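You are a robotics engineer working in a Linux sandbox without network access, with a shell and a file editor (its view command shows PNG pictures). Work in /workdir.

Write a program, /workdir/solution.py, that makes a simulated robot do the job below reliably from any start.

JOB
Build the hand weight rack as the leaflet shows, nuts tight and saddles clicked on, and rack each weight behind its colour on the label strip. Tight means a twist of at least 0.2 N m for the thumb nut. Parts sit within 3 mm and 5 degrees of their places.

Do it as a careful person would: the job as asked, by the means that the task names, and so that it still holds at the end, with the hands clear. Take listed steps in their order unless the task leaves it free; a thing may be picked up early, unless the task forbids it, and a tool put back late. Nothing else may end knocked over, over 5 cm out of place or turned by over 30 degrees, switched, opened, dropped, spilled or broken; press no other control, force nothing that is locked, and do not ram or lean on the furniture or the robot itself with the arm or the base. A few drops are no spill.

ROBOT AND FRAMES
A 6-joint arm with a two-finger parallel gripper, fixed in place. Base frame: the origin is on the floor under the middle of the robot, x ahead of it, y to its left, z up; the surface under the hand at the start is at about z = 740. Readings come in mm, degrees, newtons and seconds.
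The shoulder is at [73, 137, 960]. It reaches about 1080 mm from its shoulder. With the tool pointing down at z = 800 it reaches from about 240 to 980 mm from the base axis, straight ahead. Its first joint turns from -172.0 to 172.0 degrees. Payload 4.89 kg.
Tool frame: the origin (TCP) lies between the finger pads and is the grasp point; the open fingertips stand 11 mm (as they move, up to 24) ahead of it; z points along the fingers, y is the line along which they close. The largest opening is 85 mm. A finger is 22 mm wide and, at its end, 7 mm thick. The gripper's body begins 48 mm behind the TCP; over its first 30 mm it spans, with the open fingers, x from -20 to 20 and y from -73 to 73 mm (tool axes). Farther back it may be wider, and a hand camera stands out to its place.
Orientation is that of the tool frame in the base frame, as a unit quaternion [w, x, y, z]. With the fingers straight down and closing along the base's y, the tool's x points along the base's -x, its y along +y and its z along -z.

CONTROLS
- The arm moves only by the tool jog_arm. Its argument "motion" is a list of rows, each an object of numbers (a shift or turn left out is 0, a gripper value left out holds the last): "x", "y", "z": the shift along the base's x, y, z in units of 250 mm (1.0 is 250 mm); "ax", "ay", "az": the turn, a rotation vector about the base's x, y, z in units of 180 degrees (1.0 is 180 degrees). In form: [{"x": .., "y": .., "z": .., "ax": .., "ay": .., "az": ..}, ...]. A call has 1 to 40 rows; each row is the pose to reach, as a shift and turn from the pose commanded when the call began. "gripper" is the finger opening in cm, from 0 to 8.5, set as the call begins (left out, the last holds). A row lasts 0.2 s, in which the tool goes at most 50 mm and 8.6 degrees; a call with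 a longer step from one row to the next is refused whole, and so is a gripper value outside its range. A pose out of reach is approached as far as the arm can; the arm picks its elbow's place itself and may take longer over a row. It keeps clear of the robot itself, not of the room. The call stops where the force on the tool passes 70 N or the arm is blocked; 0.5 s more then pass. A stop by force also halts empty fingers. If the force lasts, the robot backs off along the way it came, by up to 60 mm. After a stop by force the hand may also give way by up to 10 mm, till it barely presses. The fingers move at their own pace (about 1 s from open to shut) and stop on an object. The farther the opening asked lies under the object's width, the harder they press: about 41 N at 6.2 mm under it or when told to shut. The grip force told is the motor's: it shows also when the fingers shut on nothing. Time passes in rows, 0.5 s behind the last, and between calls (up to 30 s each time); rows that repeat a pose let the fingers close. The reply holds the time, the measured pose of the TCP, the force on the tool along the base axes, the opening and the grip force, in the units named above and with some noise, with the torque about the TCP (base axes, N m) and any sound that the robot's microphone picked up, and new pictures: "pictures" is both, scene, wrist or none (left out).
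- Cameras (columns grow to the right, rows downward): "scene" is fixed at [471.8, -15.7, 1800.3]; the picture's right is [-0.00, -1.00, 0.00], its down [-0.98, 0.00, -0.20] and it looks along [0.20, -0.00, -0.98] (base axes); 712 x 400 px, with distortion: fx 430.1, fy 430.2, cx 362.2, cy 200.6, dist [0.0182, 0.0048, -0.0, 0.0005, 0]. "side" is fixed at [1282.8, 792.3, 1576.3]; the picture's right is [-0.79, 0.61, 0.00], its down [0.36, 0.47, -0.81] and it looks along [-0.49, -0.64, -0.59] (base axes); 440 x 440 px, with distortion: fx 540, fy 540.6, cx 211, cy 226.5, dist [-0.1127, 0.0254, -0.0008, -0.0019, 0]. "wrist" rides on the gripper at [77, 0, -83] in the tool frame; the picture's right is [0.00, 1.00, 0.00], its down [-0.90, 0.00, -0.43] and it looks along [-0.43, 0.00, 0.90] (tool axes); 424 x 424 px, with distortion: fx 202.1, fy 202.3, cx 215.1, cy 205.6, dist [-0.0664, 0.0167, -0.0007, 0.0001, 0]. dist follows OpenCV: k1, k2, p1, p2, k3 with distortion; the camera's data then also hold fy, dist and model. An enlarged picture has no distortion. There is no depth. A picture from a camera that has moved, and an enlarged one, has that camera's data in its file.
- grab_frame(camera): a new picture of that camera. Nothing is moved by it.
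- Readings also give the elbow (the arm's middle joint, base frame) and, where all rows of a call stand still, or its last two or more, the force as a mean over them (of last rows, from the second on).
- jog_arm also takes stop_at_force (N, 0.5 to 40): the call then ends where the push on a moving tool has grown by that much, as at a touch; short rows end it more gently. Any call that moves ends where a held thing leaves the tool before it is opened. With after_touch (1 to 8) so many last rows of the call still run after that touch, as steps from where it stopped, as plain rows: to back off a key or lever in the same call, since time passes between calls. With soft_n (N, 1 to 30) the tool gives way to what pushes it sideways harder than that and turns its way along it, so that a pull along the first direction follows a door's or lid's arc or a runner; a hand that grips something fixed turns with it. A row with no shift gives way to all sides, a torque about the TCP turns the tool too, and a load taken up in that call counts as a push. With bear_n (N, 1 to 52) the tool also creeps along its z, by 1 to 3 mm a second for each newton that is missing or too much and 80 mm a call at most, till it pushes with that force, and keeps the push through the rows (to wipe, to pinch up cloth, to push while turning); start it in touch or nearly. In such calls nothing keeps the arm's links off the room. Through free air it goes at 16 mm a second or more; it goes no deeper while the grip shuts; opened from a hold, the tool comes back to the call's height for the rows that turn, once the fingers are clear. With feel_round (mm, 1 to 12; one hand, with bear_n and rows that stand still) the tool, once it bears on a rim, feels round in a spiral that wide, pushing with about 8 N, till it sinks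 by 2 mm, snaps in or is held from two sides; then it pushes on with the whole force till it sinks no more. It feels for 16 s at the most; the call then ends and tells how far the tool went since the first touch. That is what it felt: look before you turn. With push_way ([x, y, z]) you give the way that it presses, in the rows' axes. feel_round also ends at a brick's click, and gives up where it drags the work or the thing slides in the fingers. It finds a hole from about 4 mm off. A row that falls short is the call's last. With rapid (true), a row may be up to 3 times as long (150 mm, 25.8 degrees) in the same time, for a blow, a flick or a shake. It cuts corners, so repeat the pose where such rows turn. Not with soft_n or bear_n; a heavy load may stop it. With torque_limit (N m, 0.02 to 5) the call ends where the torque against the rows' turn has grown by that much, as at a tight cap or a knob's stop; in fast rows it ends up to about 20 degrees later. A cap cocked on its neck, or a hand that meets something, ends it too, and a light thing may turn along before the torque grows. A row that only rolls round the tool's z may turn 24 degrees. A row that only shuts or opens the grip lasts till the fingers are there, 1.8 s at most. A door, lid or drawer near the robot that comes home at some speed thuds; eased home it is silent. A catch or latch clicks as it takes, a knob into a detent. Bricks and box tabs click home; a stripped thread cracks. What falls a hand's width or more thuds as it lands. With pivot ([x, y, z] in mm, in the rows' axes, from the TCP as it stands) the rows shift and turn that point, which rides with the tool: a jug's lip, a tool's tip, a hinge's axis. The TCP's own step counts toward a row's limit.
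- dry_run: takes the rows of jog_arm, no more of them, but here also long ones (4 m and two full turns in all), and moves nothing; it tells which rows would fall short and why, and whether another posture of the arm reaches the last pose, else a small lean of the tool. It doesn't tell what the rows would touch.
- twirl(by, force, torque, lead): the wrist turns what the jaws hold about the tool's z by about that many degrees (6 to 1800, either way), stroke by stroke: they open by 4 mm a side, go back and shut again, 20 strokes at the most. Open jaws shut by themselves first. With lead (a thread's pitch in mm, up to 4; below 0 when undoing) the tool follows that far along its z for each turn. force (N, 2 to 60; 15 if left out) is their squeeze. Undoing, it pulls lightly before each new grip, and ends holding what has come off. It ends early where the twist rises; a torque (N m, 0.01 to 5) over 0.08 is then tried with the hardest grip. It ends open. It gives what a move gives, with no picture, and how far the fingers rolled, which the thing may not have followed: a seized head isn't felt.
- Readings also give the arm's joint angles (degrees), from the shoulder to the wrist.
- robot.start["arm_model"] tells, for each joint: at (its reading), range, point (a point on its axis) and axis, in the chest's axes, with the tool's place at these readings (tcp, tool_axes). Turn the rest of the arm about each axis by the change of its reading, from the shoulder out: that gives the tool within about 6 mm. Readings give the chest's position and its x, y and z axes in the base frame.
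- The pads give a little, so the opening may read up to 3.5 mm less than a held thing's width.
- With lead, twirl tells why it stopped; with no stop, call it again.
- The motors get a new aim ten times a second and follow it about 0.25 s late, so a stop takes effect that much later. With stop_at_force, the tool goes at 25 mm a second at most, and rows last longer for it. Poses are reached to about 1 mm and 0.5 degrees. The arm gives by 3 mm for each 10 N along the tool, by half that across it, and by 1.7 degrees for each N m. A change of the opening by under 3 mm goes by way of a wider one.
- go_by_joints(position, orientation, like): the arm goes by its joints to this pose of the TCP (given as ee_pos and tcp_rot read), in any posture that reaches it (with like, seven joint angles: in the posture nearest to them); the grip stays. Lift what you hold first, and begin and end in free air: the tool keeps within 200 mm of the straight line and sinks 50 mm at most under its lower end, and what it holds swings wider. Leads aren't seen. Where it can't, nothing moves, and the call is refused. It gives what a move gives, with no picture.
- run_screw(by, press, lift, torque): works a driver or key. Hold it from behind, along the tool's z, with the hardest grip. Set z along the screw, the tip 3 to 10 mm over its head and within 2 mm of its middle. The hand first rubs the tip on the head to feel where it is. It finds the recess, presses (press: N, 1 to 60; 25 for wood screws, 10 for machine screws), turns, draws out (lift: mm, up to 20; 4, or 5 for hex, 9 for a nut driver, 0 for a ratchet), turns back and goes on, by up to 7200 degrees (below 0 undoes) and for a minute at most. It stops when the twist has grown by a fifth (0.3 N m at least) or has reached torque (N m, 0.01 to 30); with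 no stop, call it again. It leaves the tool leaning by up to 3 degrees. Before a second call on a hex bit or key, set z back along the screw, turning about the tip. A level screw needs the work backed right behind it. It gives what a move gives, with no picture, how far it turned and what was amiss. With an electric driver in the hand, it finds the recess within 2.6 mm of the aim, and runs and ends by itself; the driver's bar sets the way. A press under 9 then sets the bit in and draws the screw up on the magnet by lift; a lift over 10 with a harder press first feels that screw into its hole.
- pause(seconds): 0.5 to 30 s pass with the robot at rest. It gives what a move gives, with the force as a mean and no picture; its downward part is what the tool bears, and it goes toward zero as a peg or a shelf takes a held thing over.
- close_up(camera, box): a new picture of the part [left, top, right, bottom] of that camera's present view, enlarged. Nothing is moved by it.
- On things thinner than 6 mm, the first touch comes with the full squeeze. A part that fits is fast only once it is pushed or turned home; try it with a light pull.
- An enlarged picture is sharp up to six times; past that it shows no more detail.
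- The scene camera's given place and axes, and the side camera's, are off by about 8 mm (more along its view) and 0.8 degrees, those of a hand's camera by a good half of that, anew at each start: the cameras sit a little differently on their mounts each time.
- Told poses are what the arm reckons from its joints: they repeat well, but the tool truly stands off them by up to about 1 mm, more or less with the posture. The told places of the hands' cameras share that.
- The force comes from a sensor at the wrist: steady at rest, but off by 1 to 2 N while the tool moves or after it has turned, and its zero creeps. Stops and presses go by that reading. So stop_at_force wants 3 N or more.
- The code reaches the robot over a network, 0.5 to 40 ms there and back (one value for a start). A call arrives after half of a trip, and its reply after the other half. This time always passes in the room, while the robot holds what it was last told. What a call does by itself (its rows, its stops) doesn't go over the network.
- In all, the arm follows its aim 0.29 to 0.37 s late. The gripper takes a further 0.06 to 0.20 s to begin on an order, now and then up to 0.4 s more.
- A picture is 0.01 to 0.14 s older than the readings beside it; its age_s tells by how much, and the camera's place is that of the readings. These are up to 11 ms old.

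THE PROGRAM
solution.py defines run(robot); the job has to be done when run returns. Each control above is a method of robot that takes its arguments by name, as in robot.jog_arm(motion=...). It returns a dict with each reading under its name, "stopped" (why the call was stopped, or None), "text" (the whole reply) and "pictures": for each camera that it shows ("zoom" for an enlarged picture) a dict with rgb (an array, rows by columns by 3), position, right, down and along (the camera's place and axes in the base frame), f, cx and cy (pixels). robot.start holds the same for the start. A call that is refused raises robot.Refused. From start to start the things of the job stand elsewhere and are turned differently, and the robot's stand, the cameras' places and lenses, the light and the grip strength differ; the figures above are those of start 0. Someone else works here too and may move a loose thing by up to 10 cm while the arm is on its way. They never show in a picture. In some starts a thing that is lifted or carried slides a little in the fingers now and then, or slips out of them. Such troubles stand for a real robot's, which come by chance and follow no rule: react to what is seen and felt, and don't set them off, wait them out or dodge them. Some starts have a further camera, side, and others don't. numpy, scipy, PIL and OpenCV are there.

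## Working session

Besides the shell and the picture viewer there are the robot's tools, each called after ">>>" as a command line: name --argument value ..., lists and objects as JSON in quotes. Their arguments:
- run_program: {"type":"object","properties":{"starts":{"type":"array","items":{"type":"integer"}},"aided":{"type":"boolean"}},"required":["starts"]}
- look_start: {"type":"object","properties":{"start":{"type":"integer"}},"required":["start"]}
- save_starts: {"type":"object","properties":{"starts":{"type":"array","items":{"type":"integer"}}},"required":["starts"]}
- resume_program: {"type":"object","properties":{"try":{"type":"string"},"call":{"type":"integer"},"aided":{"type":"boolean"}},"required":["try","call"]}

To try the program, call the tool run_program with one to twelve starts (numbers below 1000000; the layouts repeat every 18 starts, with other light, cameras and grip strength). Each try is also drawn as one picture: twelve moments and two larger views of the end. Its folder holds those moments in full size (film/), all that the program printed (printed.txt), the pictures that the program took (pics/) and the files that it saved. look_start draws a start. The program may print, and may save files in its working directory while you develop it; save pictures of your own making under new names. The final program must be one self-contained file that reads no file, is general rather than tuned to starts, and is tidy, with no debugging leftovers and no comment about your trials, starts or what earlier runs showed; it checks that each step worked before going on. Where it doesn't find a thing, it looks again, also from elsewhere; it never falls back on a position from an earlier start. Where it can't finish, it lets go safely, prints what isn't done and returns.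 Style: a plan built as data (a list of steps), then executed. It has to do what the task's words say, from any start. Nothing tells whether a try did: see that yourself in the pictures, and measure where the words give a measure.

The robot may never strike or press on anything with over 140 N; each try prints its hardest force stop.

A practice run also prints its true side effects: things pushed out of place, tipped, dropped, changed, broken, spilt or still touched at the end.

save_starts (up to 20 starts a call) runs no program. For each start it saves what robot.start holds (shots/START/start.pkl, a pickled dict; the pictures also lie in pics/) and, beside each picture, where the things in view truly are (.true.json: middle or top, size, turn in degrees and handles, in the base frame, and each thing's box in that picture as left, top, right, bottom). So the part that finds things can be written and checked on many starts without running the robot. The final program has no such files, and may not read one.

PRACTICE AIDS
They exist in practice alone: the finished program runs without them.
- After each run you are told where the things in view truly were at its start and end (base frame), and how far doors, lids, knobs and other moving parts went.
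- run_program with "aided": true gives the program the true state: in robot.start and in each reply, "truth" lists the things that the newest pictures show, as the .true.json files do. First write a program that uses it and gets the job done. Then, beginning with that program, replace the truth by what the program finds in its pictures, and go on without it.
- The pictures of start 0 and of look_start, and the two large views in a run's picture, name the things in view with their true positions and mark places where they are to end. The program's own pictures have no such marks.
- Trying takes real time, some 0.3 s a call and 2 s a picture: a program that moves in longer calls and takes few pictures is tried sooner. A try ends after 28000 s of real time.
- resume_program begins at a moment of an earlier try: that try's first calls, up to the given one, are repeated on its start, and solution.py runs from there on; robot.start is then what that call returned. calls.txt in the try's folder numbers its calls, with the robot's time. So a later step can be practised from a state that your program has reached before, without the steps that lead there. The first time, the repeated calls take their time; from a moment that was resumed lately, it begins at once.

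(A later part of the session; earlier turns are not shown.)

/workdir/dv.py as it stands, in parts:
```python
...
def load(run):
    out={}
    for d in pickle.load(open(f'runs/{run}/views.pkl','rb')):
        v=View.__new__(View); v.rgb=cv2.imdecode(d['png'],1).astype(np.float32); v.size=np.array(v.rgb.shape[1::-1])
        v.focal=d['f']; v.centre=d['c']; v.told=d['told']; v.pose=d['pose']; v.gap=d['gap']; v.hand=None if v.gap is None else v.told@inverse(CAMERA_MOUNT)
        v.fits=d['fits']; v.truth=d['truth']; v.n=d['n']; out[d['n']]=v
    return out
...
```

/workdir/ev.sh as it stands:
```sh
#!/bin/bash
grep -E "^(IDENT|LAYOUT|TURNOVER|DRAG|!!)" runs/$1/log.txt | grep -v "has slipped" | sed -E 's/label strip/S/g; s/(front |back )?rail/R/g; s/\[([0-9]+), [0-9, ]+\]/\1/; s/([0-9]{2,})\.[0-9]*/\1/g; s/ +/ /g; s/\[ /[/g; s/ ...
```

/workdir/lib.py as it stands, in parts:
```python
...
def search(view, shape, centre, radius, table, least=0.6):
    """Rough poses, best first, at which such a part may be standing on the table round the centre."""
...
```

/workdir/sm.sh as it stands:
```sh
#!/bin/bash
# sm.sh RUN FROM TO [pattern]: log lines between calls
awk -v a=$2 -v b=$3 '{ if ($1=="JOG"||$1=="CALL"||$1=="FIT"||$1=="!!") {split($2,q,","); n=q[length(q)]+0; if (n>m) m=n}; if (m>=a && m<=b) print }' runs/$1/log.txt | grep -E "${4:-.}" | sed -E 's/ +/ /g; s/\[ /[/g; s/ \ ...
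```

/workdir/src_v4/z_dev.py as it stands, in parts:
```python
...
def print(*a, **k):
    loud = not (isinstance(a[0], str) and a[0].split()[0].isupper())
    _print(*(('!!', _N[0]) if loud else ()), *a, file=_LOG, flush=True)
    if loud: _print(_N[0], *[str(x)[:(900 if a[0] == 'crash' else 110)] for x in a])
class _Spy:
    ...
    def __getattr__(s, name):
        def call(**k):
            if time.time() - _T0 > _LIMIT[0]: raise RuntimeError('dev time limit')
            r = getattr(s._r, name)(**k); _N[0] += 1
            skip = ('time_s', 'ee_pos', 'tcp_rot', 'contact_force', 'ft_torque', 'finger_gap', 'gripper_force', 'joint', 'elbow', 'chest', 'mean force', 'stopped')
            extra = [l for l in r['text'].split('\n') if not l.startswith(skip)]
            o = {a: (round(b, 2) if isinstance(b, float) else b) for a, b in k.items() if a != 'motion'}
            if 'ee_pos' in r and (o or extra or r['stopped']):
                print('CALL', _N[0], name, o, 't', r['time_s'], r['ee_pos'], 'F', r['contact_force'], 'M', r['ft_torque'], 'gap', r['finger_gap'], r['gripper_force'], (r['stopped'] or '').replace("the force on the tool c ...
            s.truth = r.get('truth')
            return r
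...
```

```bash
cd /workdir && sed -i 's/cut -c1-62/sed -E "s\/(DRAG . \\[[^]]*\\]).*\/\\1\/; s\/cannot get at the .\/NOGET\/" | cut -c1-50/' ev.sh; for s in 202 203 204 205 206 211; do echo "== $s"; W=900 ./ev.sh 018_start$s; done
```

```text
== 202
!! 109 drop S tilt 5 of 10 [20 -130 75] | ID S 128 0.54 [481 -123 751] up [0. 0.75 -0.66] | DRAG S [-5.03 -3.27 0.] | ID S 155 0.54 [476 -127 753] up [-0. -0.68 -0.74] | DRAG S [-5.03 -3.27 0.] | ID S 182 0.49 [485 -103 751] up [0. -0.79 -0.62] | ID S 190 0.53 [479 -127 748] up [-0. -0.89 -0.45] | DRAG S [-5.71 -1.85 0.] | ID S 217 0.49 [475 -113 749] up [0. -0.86 -0.51] | ID S 225 0.53 [473 -128 734] up [0.03 0.98 -0.2] | !! 231 S:  NOGET | ID S 247 0.51 [467 -137 735] up [-0. 0.65 -0.76] | DRAG S [1.14 5.89 0.] | ID S 273 0.55 [482 -123 749] up [-0. -0.85 -0.53] | DRAG S [-5.71 -1.85 0.] | ID S 300 0.53 [460 -126 750] up [-0.01 0.86 -0.51] | DRAG S [1.65 -5.77 -0.] | ID S 327 0.54 [464 -141 734] up [-0. -0.67 -0.75] | DRAG S [-5.28 2.85 0.] | ID S 354 0.62 [463 -124 751] up [0.01 -0.82 -0.57] | DRAG S [1.65 -5.77 0.] | ID S 381 0.47 [449 -154 731] up [-0.09 0.8 -0.59] | ID S 389 0.57 [

== 203
!! 110 S: the S is not seen in  | !! 147 drop S tilt 7 of 12 [-21 -127 75] | DRAG S [0.42 5.99 0.] | !! 176 S:  NOGET | !! 186 S:  NOGET | !! 196 S:  NOGET | !! 206 S:  NOGET | !! 216 S:  NOGET | !! 226 S:  NOGET | !! 226 fail gave up on the S | !! 241 R:  met something on their way to the R | !! 285 drop R tilt 7 of 10 [3. -54 130] | ID R 304 0.92 [589 -235 781] up [0. 0.94 0.34] | LAY R (0, 45) | !! 336 R: the arm fell short of its aim | !! 339 R: the arm fell short of its aim | !! 342 R: the arm fell short of its aim | !! 345 R: the arm fell short of its aim | !! 348 R: the arm fell short of its aim | !! 351 R: the arm fell short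 of its aim | !! 351 fail gave up on the R | !! 354 crash ~~~~~~~~~~~^^ | 

== 204
!! 105 drop S plain 2 of 11 [-2. -177 70] | ID S 124 0.96 [379 -92 747] up [0. 0. -1.] | TURNOVER S [-136 -0. -14] 39 | !! 239 drop R tilt 5 of 7 [1. -35 132] | ID R 259 0.87 [465 -165 753] up [0. 0.84 -0.55] | DRAG R [35 -5.48 -0.] | ID R 285 0.86 [469 -165 752] up [0. 1. -0.] | DRAG R [35 -5.46 -0.] | ID R 312 0.94 [507 -177 752] up [-0. 1. -0.] | DRAG R [0.99 5.92 0.] | ID R 339 0.93 [509 -172 752] up [-0. 1. 0.] | DRAG R [-4.88 -3.49 0.] | ID R 366 0.83 [501 -169 752] up [-0. -1. -0.] | DRAG R [5.62 2.1 0.] | ID R 393 0.85 [506 -168 752] up [-0. -1. 0.] | DRAG R [3.82 4.63 0.] | ID R 421 0.85 [510 -165 752] up [-0. 1. 0.] | !! 427 R: the R does not lie so that it can be fit | !! 437 R:  NOGET | ID R 457 0.86 [510 -165 752] up [0. 1. -0.] | !! 463 R:  NOGET | !! 463 crash 746, in _djog | 

== 205
!! 108 drop S tilt 1 of 10 [14 -220 70] | ID S 127 0.90 [588 -104 747] up [0. -0. -1.] | TURNOVER S [-136 -0. -14] 39 | !! 236 drop R tilt 3 of 6 [-5. -56 130] | ID R 255 0.93 [741 -225 784] up [-0.09 -0.28 -0.96 | LAY R (0, 180) | !! 362 drop R tilt 12 of 14 [0. 69 130] | ID R 382 0.88 [860 -354 751] up [0. -0.59 -0.81] | DRAG R [-40 -26 0.] | ID R 414 0.97 [821 -380 751] up [-0. 0.59 -0.81] | !! 420 R:  NOGET | ID R 440 0.96 [822 -380 751] up [-0. 0.59 -0.81] | !! 446 R:  NOGET | ID R 466 0.98 [822 -380 751] up [-0. 0.59 -0.81] | !! 472 R:  NOGET | ID R 489 0.98 [822 -380 751] up [-0. 0.59 -0.81] | !! 495 R:  NOGET | ID R 515 0.95 [821 -380 751] up [0. 0.59 -0.81] | !! 521 R:  NOGET | ID R 541 0.95 [822 -380 751] up [-0. 0.59 -0.81] | !! 547 R:  NOGET | ID R 567 0.97 [822 -380 751] up [-0. 0.59 -0.81] | !! 573 R:  NOGET | !! 573 fail gave up on the R | !! 573 built 2 | 

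== 206
!! 103 drop S tilt 6 of 12 [-1. -152 70] | ID S 122 0.77 [622 -220 741] up [0.01 -0.96 -0.28] | DRAG S [-5.8 -1.53 0.] | ID S 148 0.86 [625 -217 745] up [-0. 0.97 -0.22] | DRAG S [-5.21 -2.97 0.] | ID S 175 0.83 [619 -222 746] up [0. -0.95 -0.31] | DRAG S [-5.21 -2.97 0.] | ID S 202 0.68 [605 -234 746] up [-0. 0.94 -0.35] | DRAG S [3.02 5.18 0.] | ID S 229 0.80 [640 -202 746] up [-0.01 0.99 -0.12] | DRAG S [-5.22 -2.95 0.] | ID S 256 0.84 [615 -226 747] up [-0.01 1. -0.09] | LAY S (0, 45) | !! 270 S:  met something on their way to the S | ID S 288 0.74 [604 -235 747] up [0. -0.92 -0.4] | !! 294 S:  NOGET | ID S 310 0.70 [643 -198 746] up [-0. 0.94 -0.33] | DRAG S [-5.21 -2.97 0.] | ID S 337 0.66 [605 -234 747] up [0. 0.92 -0.39] | DRAG S [-5.21 -2.98 0.] | ID S 364 0.70 [614 -225 747] up [-0. -0.91 -0.41] | !! 370 S:  NOGET | ID S 386 0.76 [609 -228 751] up [-0. -0.76 -0.65] | DRAG S [6.

== 211
!! 102 drop S tilt 17 of 24 [7. -9. 76] | ID S 122 1.00 [687 -131 765] up [0. -0.02 1.] | !! 195 drop R tilt 2 of 13 [-0. -159 71] | ID R 214 0.89 [608 -15 752] up [0. 1. 0.] | LAY R (0, 45) | ID R 259 0.83 [541 0.73 751] up [0. -0. 1.] | !! 334 drop R tilt 3 of 5 [-1. -69 125] | ID R 357 0.89 [708 -113 802] up [-0. 1. 0.01] | LAY R (0, 45) | ID R 405 0.78 [565 -8.77 744] up [0. -0.07 -1.] | TURNOVER R [-182 -0. -10] 50 | ID R 464 0.96 [565 -9.2 751] up [-0. 0. -1.] | TURNOVER R [182 -0. -10] 50 | !! 546 built 3 | 
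```

View /workdir/runs/018_start198/film.png

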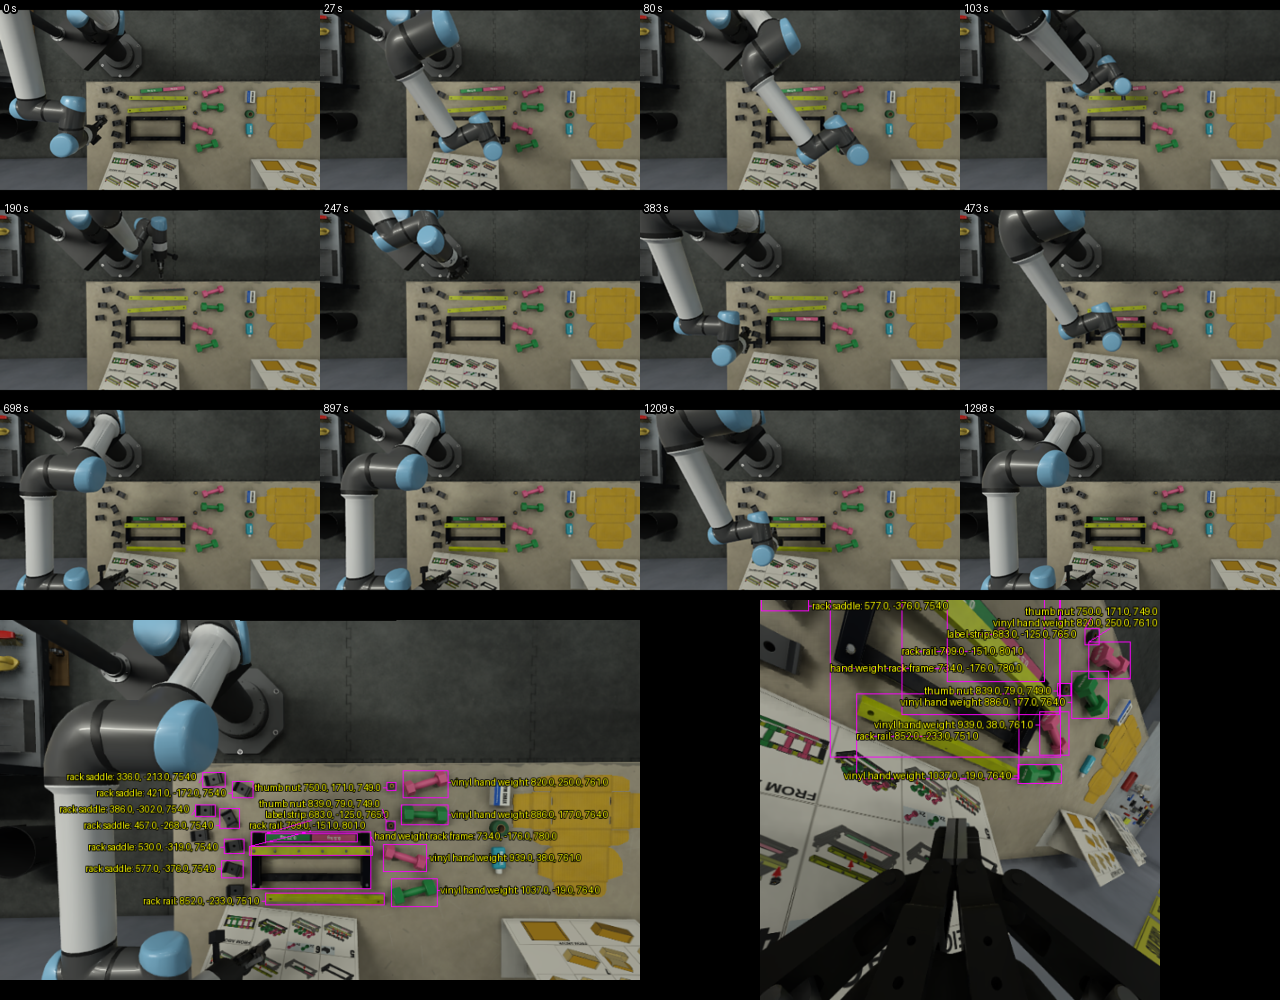

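```bash
cd /workdir && W=330 ./sm.sh 018_start196 153 156 "JOG|CALL" | head -5; echo; W=330 ./sm.sh 018_start203 332 335 "JOG|CALL" | head -5; echo; grep -n "70 N\|passed" runs/018_start204/log.txt | cut -c1-300; echo; ./sm.sh 018_start203 99 110 | grep -v CALL | cut -c1-130
```

```text
JOG 153 put_down travel follow [404 -67 820.] y23 t39 by [11.45 33.06 -3.38] err [0.65 0.24 0.38] [0.04 -0.08 0.02] gap 15.3 F [-0.2, 0.4, 5.6]
JOG 154 put_down travel follow [404 -64 807.] y40 t45 by [0.66 3.58 -13.91] err [-0.16 -0.58 1.11] [0.2 0.51 -1.25] gap 15.3 F [-1.1, 1.4, 5.9]
CALL 155 jog_arm {} t 218.6 [403.8, -63.7, 807.0] F [-1.0, 1.7, 6.0] M [0.64, 0.42, 0.1] gap 15.3 38.9 ["out of reach, approached as far as the arm can: row 1 (row 1: the arm would meet the robot's body; short by 12.0 mm and 1.0 degrees)"]
JOG 155 travel move follow [404 -64 807.] y40 t45 by [0.16 0.58 -13.11] err [-0.26 -0.58 12.91] [0.33 0.6 -1.17] gap 15.3 F [-1.0, 1.7, 6.0]
CALL 156 jog_arm {} t 219.4 [403.6, -63.7, 804.6] F [-1.1, 1.7, 6.6] M [0.68, 0.45, 0.1] gap 15.3 39.2 ["out of reach, approached as far as the arm can: row 1 (row 1: the arm would meet the robot's body; short by 11.0 mm and 1.0 degrees)"]

CALL 332 jog_arm {'stop_at_force': 6} t 611.4 [417.4, -104.3, 794.9] F [0.0, -0.3, -3.5] M [0.09, 0.05, 0.01] gap 16.0 24.8 ["out of reach, approached as far as the arm can: row 2 (row 2: the arm would meet the robot's body; short by 4.0 mm and 0.0 degrees)"]
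JOG 332 put_down lower feel [416 -105 795.] y42 t46 by [0 0 -32.99] err [-0.4 -0.1 33.09] [0 0 0.] gap 16.0 F [0.0, -0.3, -3.5]
CALL 333 jog_arm {'gripper': 2.1} t 612.4 [417.6, -104.0, 794.6] F [-0.5, -0.1, 0.4] M [0.04, -0.02, 0.04] gap 20.7 0.1 
JOG 333 put_down release grip [417 -104 795.] y42 t45 by [0 0 0.] err [0.2 0.3 -0.3] [0.13 -0.02 0.15] gap 20.7 F [-0.5, -0.1, 0.4]
CALL 334 jog_arm {} t 613.5 [411.2, -96.2, 805.4] F [-0.5, -0.2, 0.5] M [0.06, -0.03, 0.03] gap 20.7 0.0 ["out of reach, approached as far as the arm can: row 2 (row 2: the arm would meet the robot's body; short by 13.0 mm and 0.0 degrees)"]

391:CALL 270 jog_arm {'bear_n': 14, 'push_way': [0, 0, -1]} t 397.3 [470.5, -167.4, 789.6] F [-0.1, 0.1, 0.1] M [0.0, -0.07, 0.0] gap 0.0 35.6 stopped in row 9: the force on the tool passed its limit at 70 N (the readings are from after the stop); the commanded pose is now the measured one ['stops s
393:CALL 271 jog_arm {} t 398.4 [470.8, -167.4, 794.8] F [-0.2, 0.0, -0.8] M [0.02, -0.08, -0.02] gap 0.0 35.2  ['stops so far: 1, the hardest at 70 N']
395:CALL 272 jog_arm {} t 399.7 [471.6, -167.2, 864.8] F [-0.3, 0.1, -0.7] M [-0.01, -0.07, -0.02] gap 0.0 35.9  ['stops so far: 1, the hardest at 70 N']
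397:CALL 273 jog_arm {} t 401.0 [471.0, -167.1, 930.1] F [0.0, 0.3, -0.7] M [-0.04, -0.02, -0.03] gap 0.0 35.1  ['stops so far: 1, the hardest at 70 N']
399:CALL 274 jog_arm {} t 402.9 [500.6, -172.5, 1080.3] F [0.5, 0.3, -0.8] M [-0.01, 0.06, -0.02] gap 0.0 35.1  ['stops so far: 1, the hardest at 70 N']
406:CALL 276 jog_arm {} t 405.7 [413.4, -137.1, 1004.5] F [0.0, -0.3, -0.2] M [0.06, 0.0, -0.03] gap 0.0 35.2  ['stops so far: 1, the hardest at 70 N']
408:CALL 278 jog_arm {} t 408.0 [612.7, -38.2, 978.8] F [0.9, 1.0, -1.4] M [-0.06, 0.15, 0.06] gap 0.0 34.5  ['stops so far: 1, the hardest at 70 N']
410:CALL 280 jog_arm {} t 410.5 [662.3, -235.0, 946.3] F [1.1, 1.4, -1.0] M [0.06, 0.14, 0.19] gap 0.0 35.3  ['stops so far: 1, the hardest at 70 N']
412:CALL 282 jog_arm {} t 412.9 [493.5, -344.9, 979.1] F [0.0, -0.1, -0.1] M [0.07, -0.05, -0.06] gap 0.0 35.7  ['stops so far: 1, the hardest at 70 N']
414:CALL 284 jog_arm {} t 422.4 [405.4, -144.1, 1019.3] F [0.4, -0.4, -0.5] M [0.09, 0.04, -0.04] gap 0.0 34.8  ['stops so far: 1, the hardest at 70 N']
416:CALL 286 jog_arm {} t 424.6 [583.6, -38.2, 999.9] F [1.1, 1.0, -1.5] M [-0.06, 0.19, 0.03] gap 0.0 35.6  ['stops so far: 1, the hardest at 70 N']
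418:CALL 288 jog_arm {} t 426.9 [628.6, -236.0, 967.8] F [1.6, 1.2, -0.5] M [0.03, 0.14, 0.18] gap 0.0 35.8  ['stops so far: 1, the hardest at 70 N']
420:CALL 290 jog_arm {} t 429.2 [458.3, -342.7, 1000.4] F [0.2, 0.0, -0.5] M [0.09, -0.02, -0.03] gap 0.0 35.3  ['stops so far: 1, the hardest at 70 N']
440:CALL 292 jog_arm {'gripper': 0.0} t 460.2 [458.4, -342.6, 1000.3] F [0.1, -0.3, -0.2] M [0.09, -0.03, -0.04] gap 0.0 35.1  ['stops so far: 1, the hardest at 70 N']
442:CALL 293 jog_arm {} t 462.9 [468.2, -165.8, 839.7] F [0.4, -0.2, -0.3] M [0.03, 0.01, -0.01] gap 0.0 35.7  ['stops so far: 1, the hardest at 70 N']
444:CALL 294 jog_arm {'stop_at_force': 6} t 465.8 [468.8, -166.2, 794.2] F [-0.1, 0.4, 0.0] M [-0.04, -0.02, 0.01] gap 0.0 35.4  ['stops so far: 1, the hardest at 70 N']
446:CALL 295 jog_arm {'stop_at_force': 6} t 467.4 [469.1, -165.8, 788.8] F [0.2, -0.1, 0.6] M [0.03, 0.04, 0.01] gap 0.0 35.4 stopped in row 5: TOUCH ['stops so far: 1, the hardest at 70 N']
448:CALL 296 jog_arm {'bear_n': 14, 'push_way': [0, 0, -1]} t 470.9 [503.6, -172.2, 788.4] F [-7.4, 0.4, 16.5] M [-0.07, 0.1, 0.0] gap 0.0 34.1  ['stops so far: 1, the hardest at 70 N']
450:CALL 297 jog_arm {} t 472.0 [504.7, -171.5, 788.6] F [-0.4, -0.1, 0.3] M [-0.04, -0.02, -0.01] gap 0.0 33.5  ['stops so far: 1, the hardest at 70 N']
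452:CALL 298 jog_arm {} t 473.1 [504.1, -173.0, 794.8] F [0.2, 0.2, -0.5] M [-0.03, 0.04, -0.01] gap 0.0 35.3  ['stops so far: 1, the hardest at 70 N']
454:CALL 299 jog_arm {} t 474.4 [503.9, -172.5, 864.8] F [0.2, 0.2, -0.3] M [-0.05, 0.04, 0.0] gap 0.0 34.9  ['stops so far: 1, the hardest at 70 N']
456:CALL 300 jog_arm {} t 475.6 [504.0, -172.7, 930.3] F [0.0, 0.0, -0.8] M [0.0, 0.01, 0.0] gap 0.0 35.7  ['stops so far: 1, the hardest at 70 N']
458:CALL 301 jog_arm {} t 477.6 [504.2, -171.3, 1080.2] F [0.4, 0.2, -0.8] M [-0.01, 0.08, -0.02] gap 0.0 35.4  ['stops so far: 1, the hardest at 70 N']
465:CALL 303 jog_arm {} t 480.2 [414.1, -136.2, 1005.1] F [0.4, -0.6, -0.1] M [0.02, 0.08, -0.01] gap 0.0 35.8  ['stops so far: 1, the hardest at 70 N']
467:CALL 305 jog_arm {} t 482.5 [615.0, -38.9, 978.7] F [1.4, 0.9, -1.1] M [-0.07, 0.22, 0.0] gap 0.0 35.0  ['stops so far: 1, the hardest at 70 N']
469:CALL 307 jog_arm {} t 484.9 [666.2, -234.1, 947.5] F [1.2, 1.1, -0.8] M [0.06, 0.17, 0.15] gap 0.0 34.7  ['stops so far: 1, the hardest at 70 N']
471:CALL 309 jog_arm {} t 487.2 [498.3, -345.0, 978.5] F [0.1, -0.4, 0.3] M [0.04, 0.01, -0.04] gap 0.0 35.6  ['stops so far: 1, the hardest at 70 N']
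473:CALL 311 jog_arm {} t 497.2 [412.0, -144.5, 1018.1] F [-0.1, -0.6, -0.5] M [0.06, 0.0, -0.02] gap 0.0 35.2  ['stops so far: 1, the hardest at 70 N']
475:CALL 313 jog_arm {} t 499.5 [623.3, -51.4, 988.8] F [1.3, 0.8, -1.1] M [-0.05, 0.24, 0.01] gap 0.0 35.5  ['stops so far: 1, the hardest at 70 N']
477:CALL 315 jog_arm {} t 501.9 [670.6, -249.4, 957.3] F [1.3, 1.0, -0.3] M [0.02, 0.13, 0.14] gap 0.0 34.9  ['stops so far: 1, the hardest at 70 N']
479:CALL 317 jog_arm {} t 504.2 [499.6, -357.0, 989.5] F [0.4, -0.5, 0.0] M [0.08, 0.06, -0.02] gap 0.0 35.4  ['stops so far: 1, the hardest at 70 N']
499:CALL 319 jog_arm {'gripper': 0.0} t 535.1 [499.8, -356.9, 989.4] F [-0.2, -0.4, 0.2] M [0.03, -0.03, -0.07] gap 0.0 35.0  ['stops so far: 1, the hardest at 70 N']
501:CALL 320 jog_arm {} t 537.5 [507.1, -178.1, 838.6] F [0.1, -0.3, -0.5] M [0.09, 0.02, -0.02] gap 0.0 34.7  ['stops so far: 1, the hardest at 70 N']
503:CALL 321 jog_arm {'stop_at_force': 6} t 540.2 [507.4, -178.3, 794.0] F [-0.1, 0.3, 0.5] M [-0.08, -0.01, 0.02] gap 0.0 35.5  ['stops so far: 1, the hardest at 70 N']
505:CALL 322 jog_arm {'stop_at_force': 6} t 541.9 [506.7, -178.7, 788.7] F [0.1, 0.1, 0.3] M [0.02, -0.02, -0.01] gap 0.0 34.9 stopped in row 6: TOUCH ['stops so far: 1, the hardest at 70 N']
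507:CALL 323 jog_arm {'bear_n': 14, 'push_way': [0, 0, -1]} t 544.2 [508.1, -175.4, 788.6] F [-2.4, -6.5, 14.4] M [-0.01, 0.06, 0.03] gap 0.0 33.5  ['stops so far: 1, the hardest at 70 N']
509:CALL 324 jog_arm {} t 545.3 [507.6, -172.1, 788.6] F [0.1, 0.3, 0.0] M [0.04, 0.03, 0.0] gap 0.0 35.2  ['stops so far: 1, the hardest at 70 N']
511:CALL 325 jog_arm {} t 546.4 [508.4, -176.0, 795.1] F [0.0, 0.1, -0.9] M [-0.01, 0.01, -0.03] gap 0.0 35.2  ['stops so far: 1, the hardest at 70 N']
513:CALL 326 jog_arm {} t 547.7 [507.8, -175.1, 865.3] F [0.1, 0.1, -1.1] M [0.0, 0.02, -0.03] gap 0.0 35.4  ['stops so far: 1, the hardest at 70 N']
515:CALL 327 jog_arm {} t 549.0 [507.9, -175.2, 929.2] F [0.3, 0.0, -1.0] M [0.01, 0.05, -0.03] gap 0.0 35.6  ['stops so far: 1, the hardest at 70 N']
517:CALL 328 jog_arm {} t 550.7 [507.7, -172.0, 1079.7] F [0.0, 0.3, -1.0] M [0.0, 0.01, -0.04] gap 0.0 35.2  ['stops so far: 1, the hardest at 70 N']
524:CALL 330 jog_arm {} t 553.5 [415.2, -136.4, 1006.6] F [-0.3, -0.2, -0.2] M [0.0, 0.0, -0.02] gap 0.0 35.6  ['stops so far: 1, the hardest at 70 N']
526:CALL 332 jog_arm {} t 555.8 [618.8, -38.5, 978.0] F [0.8, 0.7, -1.3] M [-0.06, 0.16, 0.06] gap 0.0 35.8  ['stops so far: 1, the hardest at 70 N']
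528:CALL 334 jog_arm {} t 558.2 [669.9, -234.1, 947.2] F [0.8, 1.0, -0.9] M [0.07, 0.13, 0.13] gap 0.0 34.8  ['stops so far: 1, the hardest at 70 N']
530:CALL 336 jog_arm {} t 560.5 [502.8, -345.5, 978.7] F [0.1, -0.2, 0.0] M [0.05, 0.01, -0.04] gap 0.0 35.3  ['stops so far: 1, the hardest at 70 N']
532:CALL 338 jog_arm {} t 569.7 [413.1, -139.1, 1010.4] F [-0.1, -0.6, -0.6] M [0.02, -0.01, -0.03] gap 0.0 35.8  ['stops so far: 1, the hardest at 70 N']
534:CALL 340 jog_arm {} t 572.0 [622.2, -42.5, 981.8] F [0.6, 1.0, -1.2] M [-0.09, 0.14, 0.07] gap 0.0 35.4  ['stops so far: 1, the hardest at 70 N']
536:CALL 342 jog_arm {} t 574.5 [670.6, -238.4, 949.9] F [1.0, 0.8, -0.8] M [0.06, 0.15, 0.15] gap 0.0 35.5  ['stops so far: 1, the hardest at 70 N']
538:CALL 344 jog_arm {} t 576.9 [503.8, -349.4, 983.0] F [0.0, -0.2, -0.3] M [0.04, 0.01, -0.05] gap 0.0 35.7  ['stops so far: 1, the hardest at 70 N']
558:CALL 346 jog_arm {'gripper': 0.0} t 607.8 [503.9, -349.2, 982.9] F [-0.8, -0.4, 0.2] M [0.03, -0.09, -0.11] gap 0.0 36.0  ['stops so far: 1, the hardest at 70 N']
560:CALL 347 jog_arm {} t 610.1 [508.5, -173.9, 839.2] F [-0.1, -0.2, -0.3] M [0.05, 0.01, -0.02] gap 0.0 36.0  ['stops so far: 1, the hardest at 70 N']
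562:CALL 348 jog_arm {'stop_at_force': 6} t 612.8 [508.2, -173.4, 794.4] F [-0.3, 0.5, 0.2] M [-0.09, -0.05, 0.0] gap 0.0 35.2  ['stops so far: 1, the hardest at 70 N']
564:CALL 349 jog_arm {'stop_at_force': 6} t 614.6 [508.4, -173.4, 788.8] F [0.7, 0.4, 1.0] M [0.01, 0.06, -0.02] gap 0.0 35.1 stopped in row 6: TOUCH ['stops so far: 1, the hardest at 70 N']
566:CALL 350 jog_arm {'bear_n': 14, 'push_way': [0, 0, -1]} t 616.9 [505.6, -175.3, 788.6] F [5.7, 4.2, 15.5] M [0.18, 0.1, 0.0] gap 0.0 33.4  ['stops so far: 1, the hardest at 70 N']
568:CALL 351 jog_arm {} t 618.0 [503.9, -176.3, 788.7] F [0.5, 0.5, -0.2] M [-0.02, 0.09, -0.01] gap 0.0 35.4  ['stops so far: 1, the hardest at 70 N']
570:CALL 352 jog_arm {} t 619.1 [505.5, -175.3, 794.9] F [0.0, 0.0, -0.4] M [0.0, 0.0, -0.02] gap 0.0 35.5  ['stops so far: 1, the hardest at 70 N']
572:CALL 353 jog_arm {} t 620.4 [505.4, -175.2, 865.2] F [0.2, 0.2, -1.0] M [-0.03, 0.02, 0.0] gap 0.0 35.9  ['stops so far: 1, the hardest at 70 N']
574:CALL 354 jog_arm {} t 621.7 [505.2, -174.8, 930.1] F [0.2, 0.0, -0.7] M [0.01, 0.01, -0.03] gap 0.0 35.6  ['stops so far: 1, the hardest at 70 N']
576:CALL 355 jog_arm {} t 623.4 [503.8, -177.0, 1080.1] F [0.1, 0.2, -0.8] M [-0.03, 0.0, 0.0] gap 0.0 35.2  ['stops so far: 1, the hardest at 70 N']
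583:CALL 357 jog_arm {} t 626.0 [412.6, -140.9, 1006.1] F [0.2, -0.6, -0.1] M [0.04, 0.02, 0.02] gap 0.0 35.4  ['stops so far: 1, the hardest at 70 N']
585:CALL 359 jog_arm {} t 628.4 [615.6, -44.5, 977.9] F [1.1, 0.6, -1.1] M [-0.03, 0.15, 0.04] gap 0.0 35.3  ['stops so far: 1, the hardest at 70 N']
587:CALL 361 jog_arm {} t 630.7 [664.9, -241.2, 946.7] F [0.8, 1.2, -0.5] M [0.03, 0.08, 0.17] gap 0.0 35.8  ['stops so far: 1, the hardest at 70 N']
589:CALL 363 jog_arm {} t 633.1 [496.4, -350.8, 979.3] F [0.0, -0.2, 0.2] M [0.02, -0.02, -0.05] gap 0.0 35.5  ['stops so far: 1, the hardest at 70 N']
591:CALL 365 jog_arm {} t 643.2 [414.4, -137.6, 1017.4] F [-0.3, -0.7, -0.3] M [0.04, -0.07, 0.0] gap 0.0 35.6  ['stops so far: 1, the hardest at 70 N']
593:CALL 367 jog_arm {} t 645.6 [628.6, -43.6, 988.4] F [1.1, 0.8, -1.1] M [-0.04, 0.18, 0.05] gap 0.0 35.2  ['stops so far: 1, the hardest at 70 N']
595:CALL 369 jog_arm {} t 648.0 [678.3, -239.3, 956.4] F [1.0, 1.0, -0.4] M [0.05, 0.08, 0.15] gap 0.0 35.7  ['stops so far: 1, the hardest at 70 N']
597:CALL 371 jog_arm {} t 650.4 [509.9, -349.4, 988.4] F [0.2, -0.3, -0.2] M [0.07, 0.01, -0.02] gap 0.0 35.4  ['stops so far: 1, the hardest at 70 N']
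617:CALL 373 jog_arm {'gripper': 0.0} t 681.3 [510.1, -349.2, 988.3] F [-0.3, -0.9, 0.3] M [0.08, -0.06, -0.07] gap 0.0 35.1  ['stops so far: 1, the hardest at 70 N']
619:CALL 374 jog_arm {} t 683.6 [500.9, -170.3, 839.1] F [0.3, -0.5, -0.3] M [0.07, 0.02, 0.0] gap 0.0 35.4  ['stops so far: 1, the hardest at 70 N']
621:CALL 375 jog_arm {'stop_at_force': 6} t 686.3 [500.9, -170.5, 794.5] F [-0.4, 0.5, 0.2] M [-0.04, -0.05, 0.0] gap 0.0 35.7  ['stops so far: 1, the hardest at 70 N']
623:CALL 376 jog_arm {'stop_at_force': 6} t 688.0 [500.9, -170.6, 788.7] F [-0.1, 0.0, 0.8] M [-0.01, 0.02, 0.0] gap 0.0 36.0 stopped in row 6: TOUCH ['stops so far: 1, the hardest at 70 N']
625:CALL 377 jog_arm {'bear_n': 14, 'push_way': [0, 0, -1]} t 690.3 [505.9, -170.0, 788.6] F [-6.3, -1.9, 13.6] M [-0.04, 0.03, 0.0] gap 0.0 34.2  ['stops so far: 1, the hardest at 70 N']
627:CALL 378 jog_arm {} t 691.5 [506.4, -168.6, 789.4] F [-0.2, 0.0, -0.3] M [0.0, -0.02, 0.0] gap 0.0 35.4  ['stops so far: 1, the hardest at 70 N']
629:CALL 379 jog_arm {} t 692.5 [506.0, -169.8, 794.9] F [0.3, -0.2, -0.8] M [0.02, 0.04, -0.03] gap 0.0 35.7  ['stops so far: 1, the hardest at 70 N']
631:CALL 380 jog_arm {} t 693.8 [506.0, -169.7, 864.8] F [-0.2, 0.3, -0.6] M [-0.05, -0.01, -0.03] gap 0.0 35.8  ['stops so far: 1, the hardest at 70 N']
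633:CALL 381 jog_arm {} t 695.1 [506.3, -169.8, 930.1] F [-0.1, 0.0, -0.6] M [0.01, 0.02, -0.04] gap 0.0 35.8  ['stops so far: 1, the hardest at 70 N']
635:CALL 382 jog_arm {} t 696.8 [506.6, -168.5, 1080.1] F [0.2, -0.5, -1.0] M [0.06, 0.03, -0.03] gap 0.0 35.5  ['stops so far: 1, the hardest at 70 N']
642:CALL 384 jog_arm {} t 699.1 [415.8, -133.0, 1006.5] F [-0.3, -0.5, 0.3] M [0.03, 0.02, -0.01] gap 0.0 35.9  ['stops so far: 1, the hardest at 70 N']
644:CALL 386 jog_arm {} t 701.5 [616.9, -33.6, 978.3] F [0.7, 0.6, -1.0] M [-0.04, 0.14, 0.04] gap 0.0 35.9  ['stops so far: 1, the hardest at 70 N']
646:CALL 388 jog_arm {} t 703.8 [669.1, -228.6, 946.6] F [1.0, 0.9, -0.8] M [0.04, 0.18, 0.13] gap 0.0 35.8  ['stops so far: 1, the hardest at 70 N']
648:CALL 390 jog_arm {} t 706.2 [503.0, -341.6, 979.1] F [-0.1, -0.6, 0.0] M [0.05, -0.01, -0.05] gap 0.0 35.5  ['stops so far: 1, the hardest at 70 N']
650:CALL 392 jog_arm {} t 714.2 [414.6, -134.1, 1029.2] F [-0.2, -0.9, -0.7] M [0.06, 0.0, 0.0] gap 0.0 35.6  ['stops so far: 1, the hardest at 70 N']
652:CALL 394 jog_arm {} t 716.6 [616.8, -34.0, 1002.5] F [0.7, 0.6, -1.4] M [-0.1, 0.16, 0.06] gap 0.0 35.6  ['stops so far: 1, the hardest at 70 N']
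654:CALL 396 jog_arm {} t 719.1 [669.6, -229.1, 969.8] F [0.4, 0.6, -0.6] M [0.08, 0.1, 0.11] gap 0.0 35.7  ['stops so far: 1, the hardest at 70 N']
656:CALL 398 jog_arm {} t 721.4 [502.7, -341.8, 1002.3] F [-0.8, -0.6, -0.1] M [0.07, -0.07, -0.13] gap 0.0 35.3  ['stops so far: 1, the hardest at 70 N']
676:CALL 400 jog_arm {'gripper': 0.0} t 752.3 [502.7, -341.8, 1002.4] F [-0.3, -0.3, 0.0] M [0.01, -0.05, -0.07] gap 0.0 35.1  ['stops so far: 1, the hardest at 70 N']
678:CALL 401 jog_arm {} t 754.5 [506.5, -169.5, 840.1] F [-0.2, -0.4, -0.3] M [0.06, -0.02, 0.02] gap 0.0 35.4  ['stops so far: 1, the hardest at 70 N']
680:CALL 402 jog_arm {'stop_at_force': 6} t 757.4 [506.1, -169.4, 793.6] F [-0.1, 0.8, 0.4] M [-0.11, -0.01, -0.02] gap 0.0 35.7  ['stops so far: 1, the hardest at 70 N']
682:CALL 403 jog_arm {'stop_at_force': 6} t 759.2 [505.7, -169.5, 788.7] F [0.2, -0.2, 0.9] M [0.0, 0.01, 0.01] gap 0.0 35.2 stopped in row 7: TOUCH ['stops so far: 1, the hardest at 70 N']
684:CALL 404 jog_arm {'bear_n': 14, 'push_way': [0, 0, -1]} t 761.5 [509.0, -167.4, 788.4] F [-5.4, -4.3, 15.0] M [0.01, 0.1, -0.04] gap 0.0 34.0  ['stops so far: 1, the hardest at 70 N']
686:CALL 405 jog_arm {} t 762.6 [510.0, -164.5, 788.6] F [0.1, -1.0, -0.1] M [0.09, 0.0, -0.02] gap 0.0 35.9  ['stops so far: 1, the hardest at 70 N']
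688:CALL 406 jog_arm {} t 763.7 [508.8, -168.3, 794.8] F [0.4, 0.0, -0.7] M [-0.01, 0.04, -0.02] gap 0.0 35.7  ['stops so far: 1, the hardest at 70 N']
690:CALL 407 jog_arm {} t 765.0 [508.4, -168.2, 865.2] F [-0.1, -0.5, -0.7] M [0.05, 0.0, -0.01] gap 0.0 35.6  ['stops so far: 1, the hardest at 70 N']
692:CALL 408 jog_arm {} t 766.3 [508.5, -167.8, 929.7] F [0.0, 0.0, -0.9] M [0.01, 0.02, -0.01] gap 0.0 35.1  ['stops so far: 1, the hardest at 70 N']
694:CALL 409 jog_arm {} t 768.0 [509.8, -164.6, 1080.0] F [-0.1, 0.0, -0.9] M [0.0, 0.0, -0.01] gap 0.0 35.3  ['stops so far: 1, the hardest at 70 N']
702:CALL 412 jog_arm {} t 771.9 [417.4, -130.5, 1006.6] F [-0.1, -0.9, -0.3] M [0.06, 0.0, 0.04] gap 0.0 35.5  ['stops so far: 1, the hardest at 70 N']
704:CALL 414 jog_arm {} t 774.3 [618.4, -29.5, 978.9] F [0.7, 0.8, -1.4] M [-0.08, 0.15, 0.06] gap 0.0 34.4  ['stops so far: 1, the hardest at 70 N']
706:CALL 416 jog_arm {} t 776.6 [672.9, -224.5, 946.1] F [1.3, 0.7, -0.6] M [0.07, 0.16, 0.13] gap 0.0 35.5  ['stops so far: 1, the hardest at 70 N']
708:CALL 418 jog_arm {} t 779.0 [507.6, -339.3, 979.6] F [0.1, -0.4, -0.1] M [0.06, 0.0, -0.02] gap 0.0 35.1  ['stops so far: 1, the hardest at 70 N']
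710:CALL 420 jog_arm {} t 790.1 [415.6, -129.1, 1018.9] F [-0.1, -1.2, -0.4] M [0.13, 0.0, 0.01] gap 0.0 35.3  ['stops so far: 1, the hardest at 70 N']
712:CALL 422 jog_arm {} t 792.5 [611.4, -25.3, 993.1] F [0.8, 0.6, -1.3] M [-0.05, 0.17, 0.05] gap 0.0 35.6  ['stops so far: 1, the hardest at 70 N']
714:CALL 424 jog_arm {} t 794.8 [666.0, -219.2, 961.8] F [0.7, 0.8, -0.5] M [0.05, 0.09, 0.12] gap 0.0 35.7  ['stops so far: 1, the hardest at 70 N']
716:CALL 426 jog_arm {} t 797.2 [500.1, -333.8, 993.6] F [0.3, -0.5, -0.1] M [0.05, 0.03, -0.03] gap 0.0 35.6  ['stops so far: 1, the hardest at 70 N']
736:CALL 428 jog_arm {} t 826.2 [485.6, -372.8, 930.4] F [0.8, -0.1, -0.8] M [0.08, 0.13, -0.02] gap 0.0 35.4  ['stops so far: 1, the hardest at 70 N']
738:CALL 430 jog_arm {} t 828.8 [744.6, -145.8, 929.6] F [0.5, -0.8, -0.9] M [0.19, 0.11, -0.06] gap 0.0 35.4  ['stops so far: 1, the hardest at 70 N']
741:CALL 432 jog_arm {} t 832.0 [496.7, -274.1, 1080.1] F [0.2, 0.0, -0.3] M [0.0, 0.03, 0.01] gap 0.0 35.0  ['stops so far: 1, the hardest at 70 N']
752:CALL 438 jog_arm {} t 867.4 [485.2, -372.4, 930.0] F [1.0, -0.1, -0.7] M [0.06, 0.16, -0.04] gap 0.0 35.6  ['stops so far: 1, the hardest at 70 N']
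754:CALL 440 jog_arm {} t 869.9 [744.8, -145.1, 930.2] F [0.5, -0.6, -1.0] M [0.15, 0.1, -0.04] gap 0.0 35.1  ['stops so far: 1, the hardest at 70 N']
757:CALL 442 jog_arm {} t 873.2 [497.2, -275.4, 1080.0] F [0.3, -0.2, -0.6] M [0.03, 0.04, -0.01] gap 0.0 35.9  ['stops so far: 1, the hardest at 70 N']
767:CALL 448 jog_arm {} t 877.7 [397.2, -211.7, 1010.4] F [-0.4, -0.5, 0.0] M [0.01, -0.01, 0.03] gap 0.0 35.1  ['stops so far: 1, the hardest at 70 N']
769:CALL 450 jog_arm {} t 880.0 [631.9, -164.4, 978.8] F [1.2, 0.6, -0.6] M [-0.02, 0.17, 0.07] gap 0.0 35.3  ['stops so far: 1, the hardest at 70 N']
771:CALL 452 jog_arm {} t 882.5 [644.6, -366.8, 947.2] F [1.1, 0.5, -0.1] M [0.07, 0.08, 0.13] gap 0.0 35.7  ['stops so far: 1, the hardest at 70 N']
773:CALL 454 jog_arm {} t 884.9 [458.6, -443.4, 978.8] F [-0.4, -0.9, 0.5] M [0.05, -0.02, -0.07] gap 0.0 35.6  ['stops so far: 1, the hardest at 70 N']
775:CALL 456 jog_arm {} t 894.0 [414.5, -138.4, 1025.7] F [-0.2, -1.3, -0.6] M [0.1, -0.01, 0.03] gap 0.0 35.6  ['stops so far: 1, the hardest at 70 N']
777:CALL 458 jog_arm {} t 896.4 [630.0, -45.4, 995.0] F [1.2, 0.8, -1.0] M [-0.04, 0.19, 0.03] gap 0.0 35.5  ['stops so far: 1, the hardest at 70 N']
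779:CALL 460 jog_arm {} t 898.7 [679.2, -241.5, 963.4] F [1.3, 0.4, -0.3] M [0.09, 0.12, 0.14] gap 0.0 35.9  ['stops so far: 1, the hardest at 70 N']
781:CALL 462 jog_arm {} t 901.0 [511.9, -352.0, 995.8] F [0.0, -0.8, 0.0] M [0.09, 0.02, -0.03] gap 0.0 35.9  ['stops so far: 1, the hardest at 70 N']

FIT 97,98,99 take examine label strip 1.00 [0.08 -0.27 -0.05] [0 0 0.]
JOG 100 take reach_round grip [447 -94 862.] y48 t0 by [0 0 0.] err [0 0 0.] [-0.02 0.01 -0.02] gap 37.1 F [-0.5, -1.2, -1.0]
JOG 101 reach_round move follow [446 -93 828.] y48 t0 by [-1.18 0.45 -34.9] err [-0.52 0.35 0.7] [-0.07 -0.03 -0.25] gap 37.1 F [-
JOG 102 take reach_round feel [447 -93 782.] y49 t0 by [0.52 -0.35 -44.3] err [0.38 0.15 -1.] [0.04 0.02 0.27] gap 37.1 F [-1.0, 0
JOG 103 settle move follow [447 -93 784.] y48 t0 by [-0.38 -0.15 1.] err [0.58 0.25 0.3] [0.04 0.02 -0.25] gap 37.1 F [-0.7, 0.6, 
JOG 104 settle move follow [446 -93 783.] y48 t0 by [-1.1 0 0.] err [0 -0.1 -0.1] [0 0 0.] gap 37.1 F [-0.4, 0.5, 0.2]
JOG 105 take reach_round feel [446 -93 767.] y49 t0 by [0.52 -0.15 -16.6] err [-0.52 0.05 0.2] [0.14 0.06 0.27] gap 37.1 F [0.1, -
JOG 106 settle move follow [446 -93 767.] y48 t0 by [0.52 -0.05 -0.2] err [-0.52 0.05 0.3] [0.14 0.06 -0.25] gap 37.1 F [0.2, 0.4,
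JOG 107 pick_up clasp grip [446 -93 767.] y48 t0 by [0 0 0.] err [0 0 0.] [0 0 0.] gap 24.1 F [-0.2, 0.1, 0.3]
FIT 108 pick_up examine label strip 0.19 [-2.53 -2.07 -0.] [0 0 2.47]
JOG 109 pick_up release grip [445 -93 767.] y48 t0 by [0 0 0.] err [0 0 0.] [0.1 0.01 -0.02] gap 35.4 F [0.0, 0.2, 0.2]
JOG 110 release move follow [445 -93 837.] y48 t0 by [0.07 -0.12 70.] err [0.03 0.12 0.] [-0.1 -0.05 0.] gap 35.4 F [0.1, -0.4, -0
!! 110 label strip: the label strip is not seen in the fingers
```

```bash
cd /workdir && sed -i "s/'mean force', 'stopped')/'mean force', 'stopped', 'stops so')/" src/z_dev.py && cat dv.py | head -30; cat > mkid.py <<'E'
import pickle,glob,re,sys,numpy as np
out=[]
for d in sorted(sum((glob.glob('runs/%s_*'%r) for r in sys.argv[1:]),[])):
    V=pickle.load(open(d+'/views.pkl','rb')); N={v['n']:v for v in V}
    for l in open(d+'/log.txt'):
        if l.startswith('IDENT'):
            ns=eval(re.search(r'\[[0-9, ]+\]',l)[0]); name=l[6:l.index(' [')]; v=N[ns[0]]
            fs=[f for f in v['fits'] if f['shape']==name]; f=fs[0]
            i=[w['n'] for w in V].index(ns[0])
            strip=lambda w:{k:x for k,x in w.items() if k!='fits'}
            out.append(dict(run=d[5:],name=name,views=[strip(N[n]) for n in ns],wide=[strip(w) for w in V[i-4:i]],rough=f['guess'],others=f['others'],line=l))
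pickle.dump(out,open('idset.pkl','wb')); print(len(out))
t=out[0]['views'][-1]['truth']; print(str(t)[:500])
E
python3 mkid.py 018
```

```text
import pickle,sys,cv2,numpy as np
import lib
from lib import *
from tools import mont
np.set_printoptions(precision=2, suppress=True, linewidth=200)
SH={s.name:s for s in (FRAME,STRIP,RAIL,NUT,SADDLE,PINK,GREEN)}
def load(run):
    out={}
    for d in pickle.load(open(f'runs/{run}/views.pkl','rb')):
        v=View.__new__(View); v.rgb=cv2.imdecode(d['png'],1).astype(np.float32); v.size=np.array(v.rgb.shape[1::-1])
        v.focal=d['f']; v.centre=d['c']; v.told=d['told']; v.pose=d['pose']; v.gap=d['gap']; v.hand=None if v.gap is None else v.told@inverse(CAMERA_MOUNT)
        v.fits=d['fits']; v.truth=d['truth']; v.n=d['n']; out[d['n']]=v
    return out
def oth(f): return [Thing(SH[n],p) for n,p in f['others'] if n in SH]
def draw(v,items=None,sc=2,g=0.6,win=3):
    im=(255*(v.rgb/255)**g).astype(np.uint8); im=cv2.resize(im,None,fx=sc,fy=sc,interpolation=cv2.INTER_CUBIC)
    if items is None: items=[(SH[f['shape']],f['pose'],oth(f)) for f in v.fits if f['shape'] in SH]
    for sh,p,o in items:
        ol=outline_of(v,sh,p,o)
        if not len(ol.points): continue
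        off=edge_offsets(v,ol,win)
        for px,e in zip(ol.pixels,off):
            c=(255,0,0) if not np.isfinite(e) else (0,255,255) if abs(e)<1 else (255,0,255)
            cv2.circle(im,tuple(np.round(((px+.5)*sc-.5)*16).astype(int)),12,c,-1,cv2.LINE_AA,4)
    return im
if __name__=='__main__':
    V=load(sys.argv[1]); ns=[int(a) for a in sys.argv[2].split(',')]
    sc=float(sys.argv[3]) if len(sys.argv)>3 else 1.5
    cols=int(sys.argv[4]) if len(sys.argv)>4 else min(len(ns),2 if len(ns)<=4 else 3)
    mont([draw(V[n],[] if len(sys.argv)>5 else None,sc=sc) for n in ns],cols,'v/a.png',1,1,ns)
100
[{'name': 'hand weight rack frame', 'centre': [552.0, -295.0, 780.0], 'size': [372.0, 170.0, 80.0], 'yaw': -138.0, 'tilt': 0, 'foot_top_z': [740.0, 820.0]}, {'name': 'rack rail', 'centre': [471.0, -164.0, 751.0], 'size': [376.0, 25.0, 23.0], 'yaw': -131.0, 'tilt': 0, 'foot_top_z': [740.0, 763.0]}, {'name': 'rack rail', 'centre': [428.0, -131.0, 751.0], 'size': [376.0, 25.0, 23.0], 'yaw': -135.0, 'tilt': 0, 'foot_top_z': [740.0, 763.0]}, {'name': 'label strip', 'centre': [396.0, -101.0, 752.0], '
```

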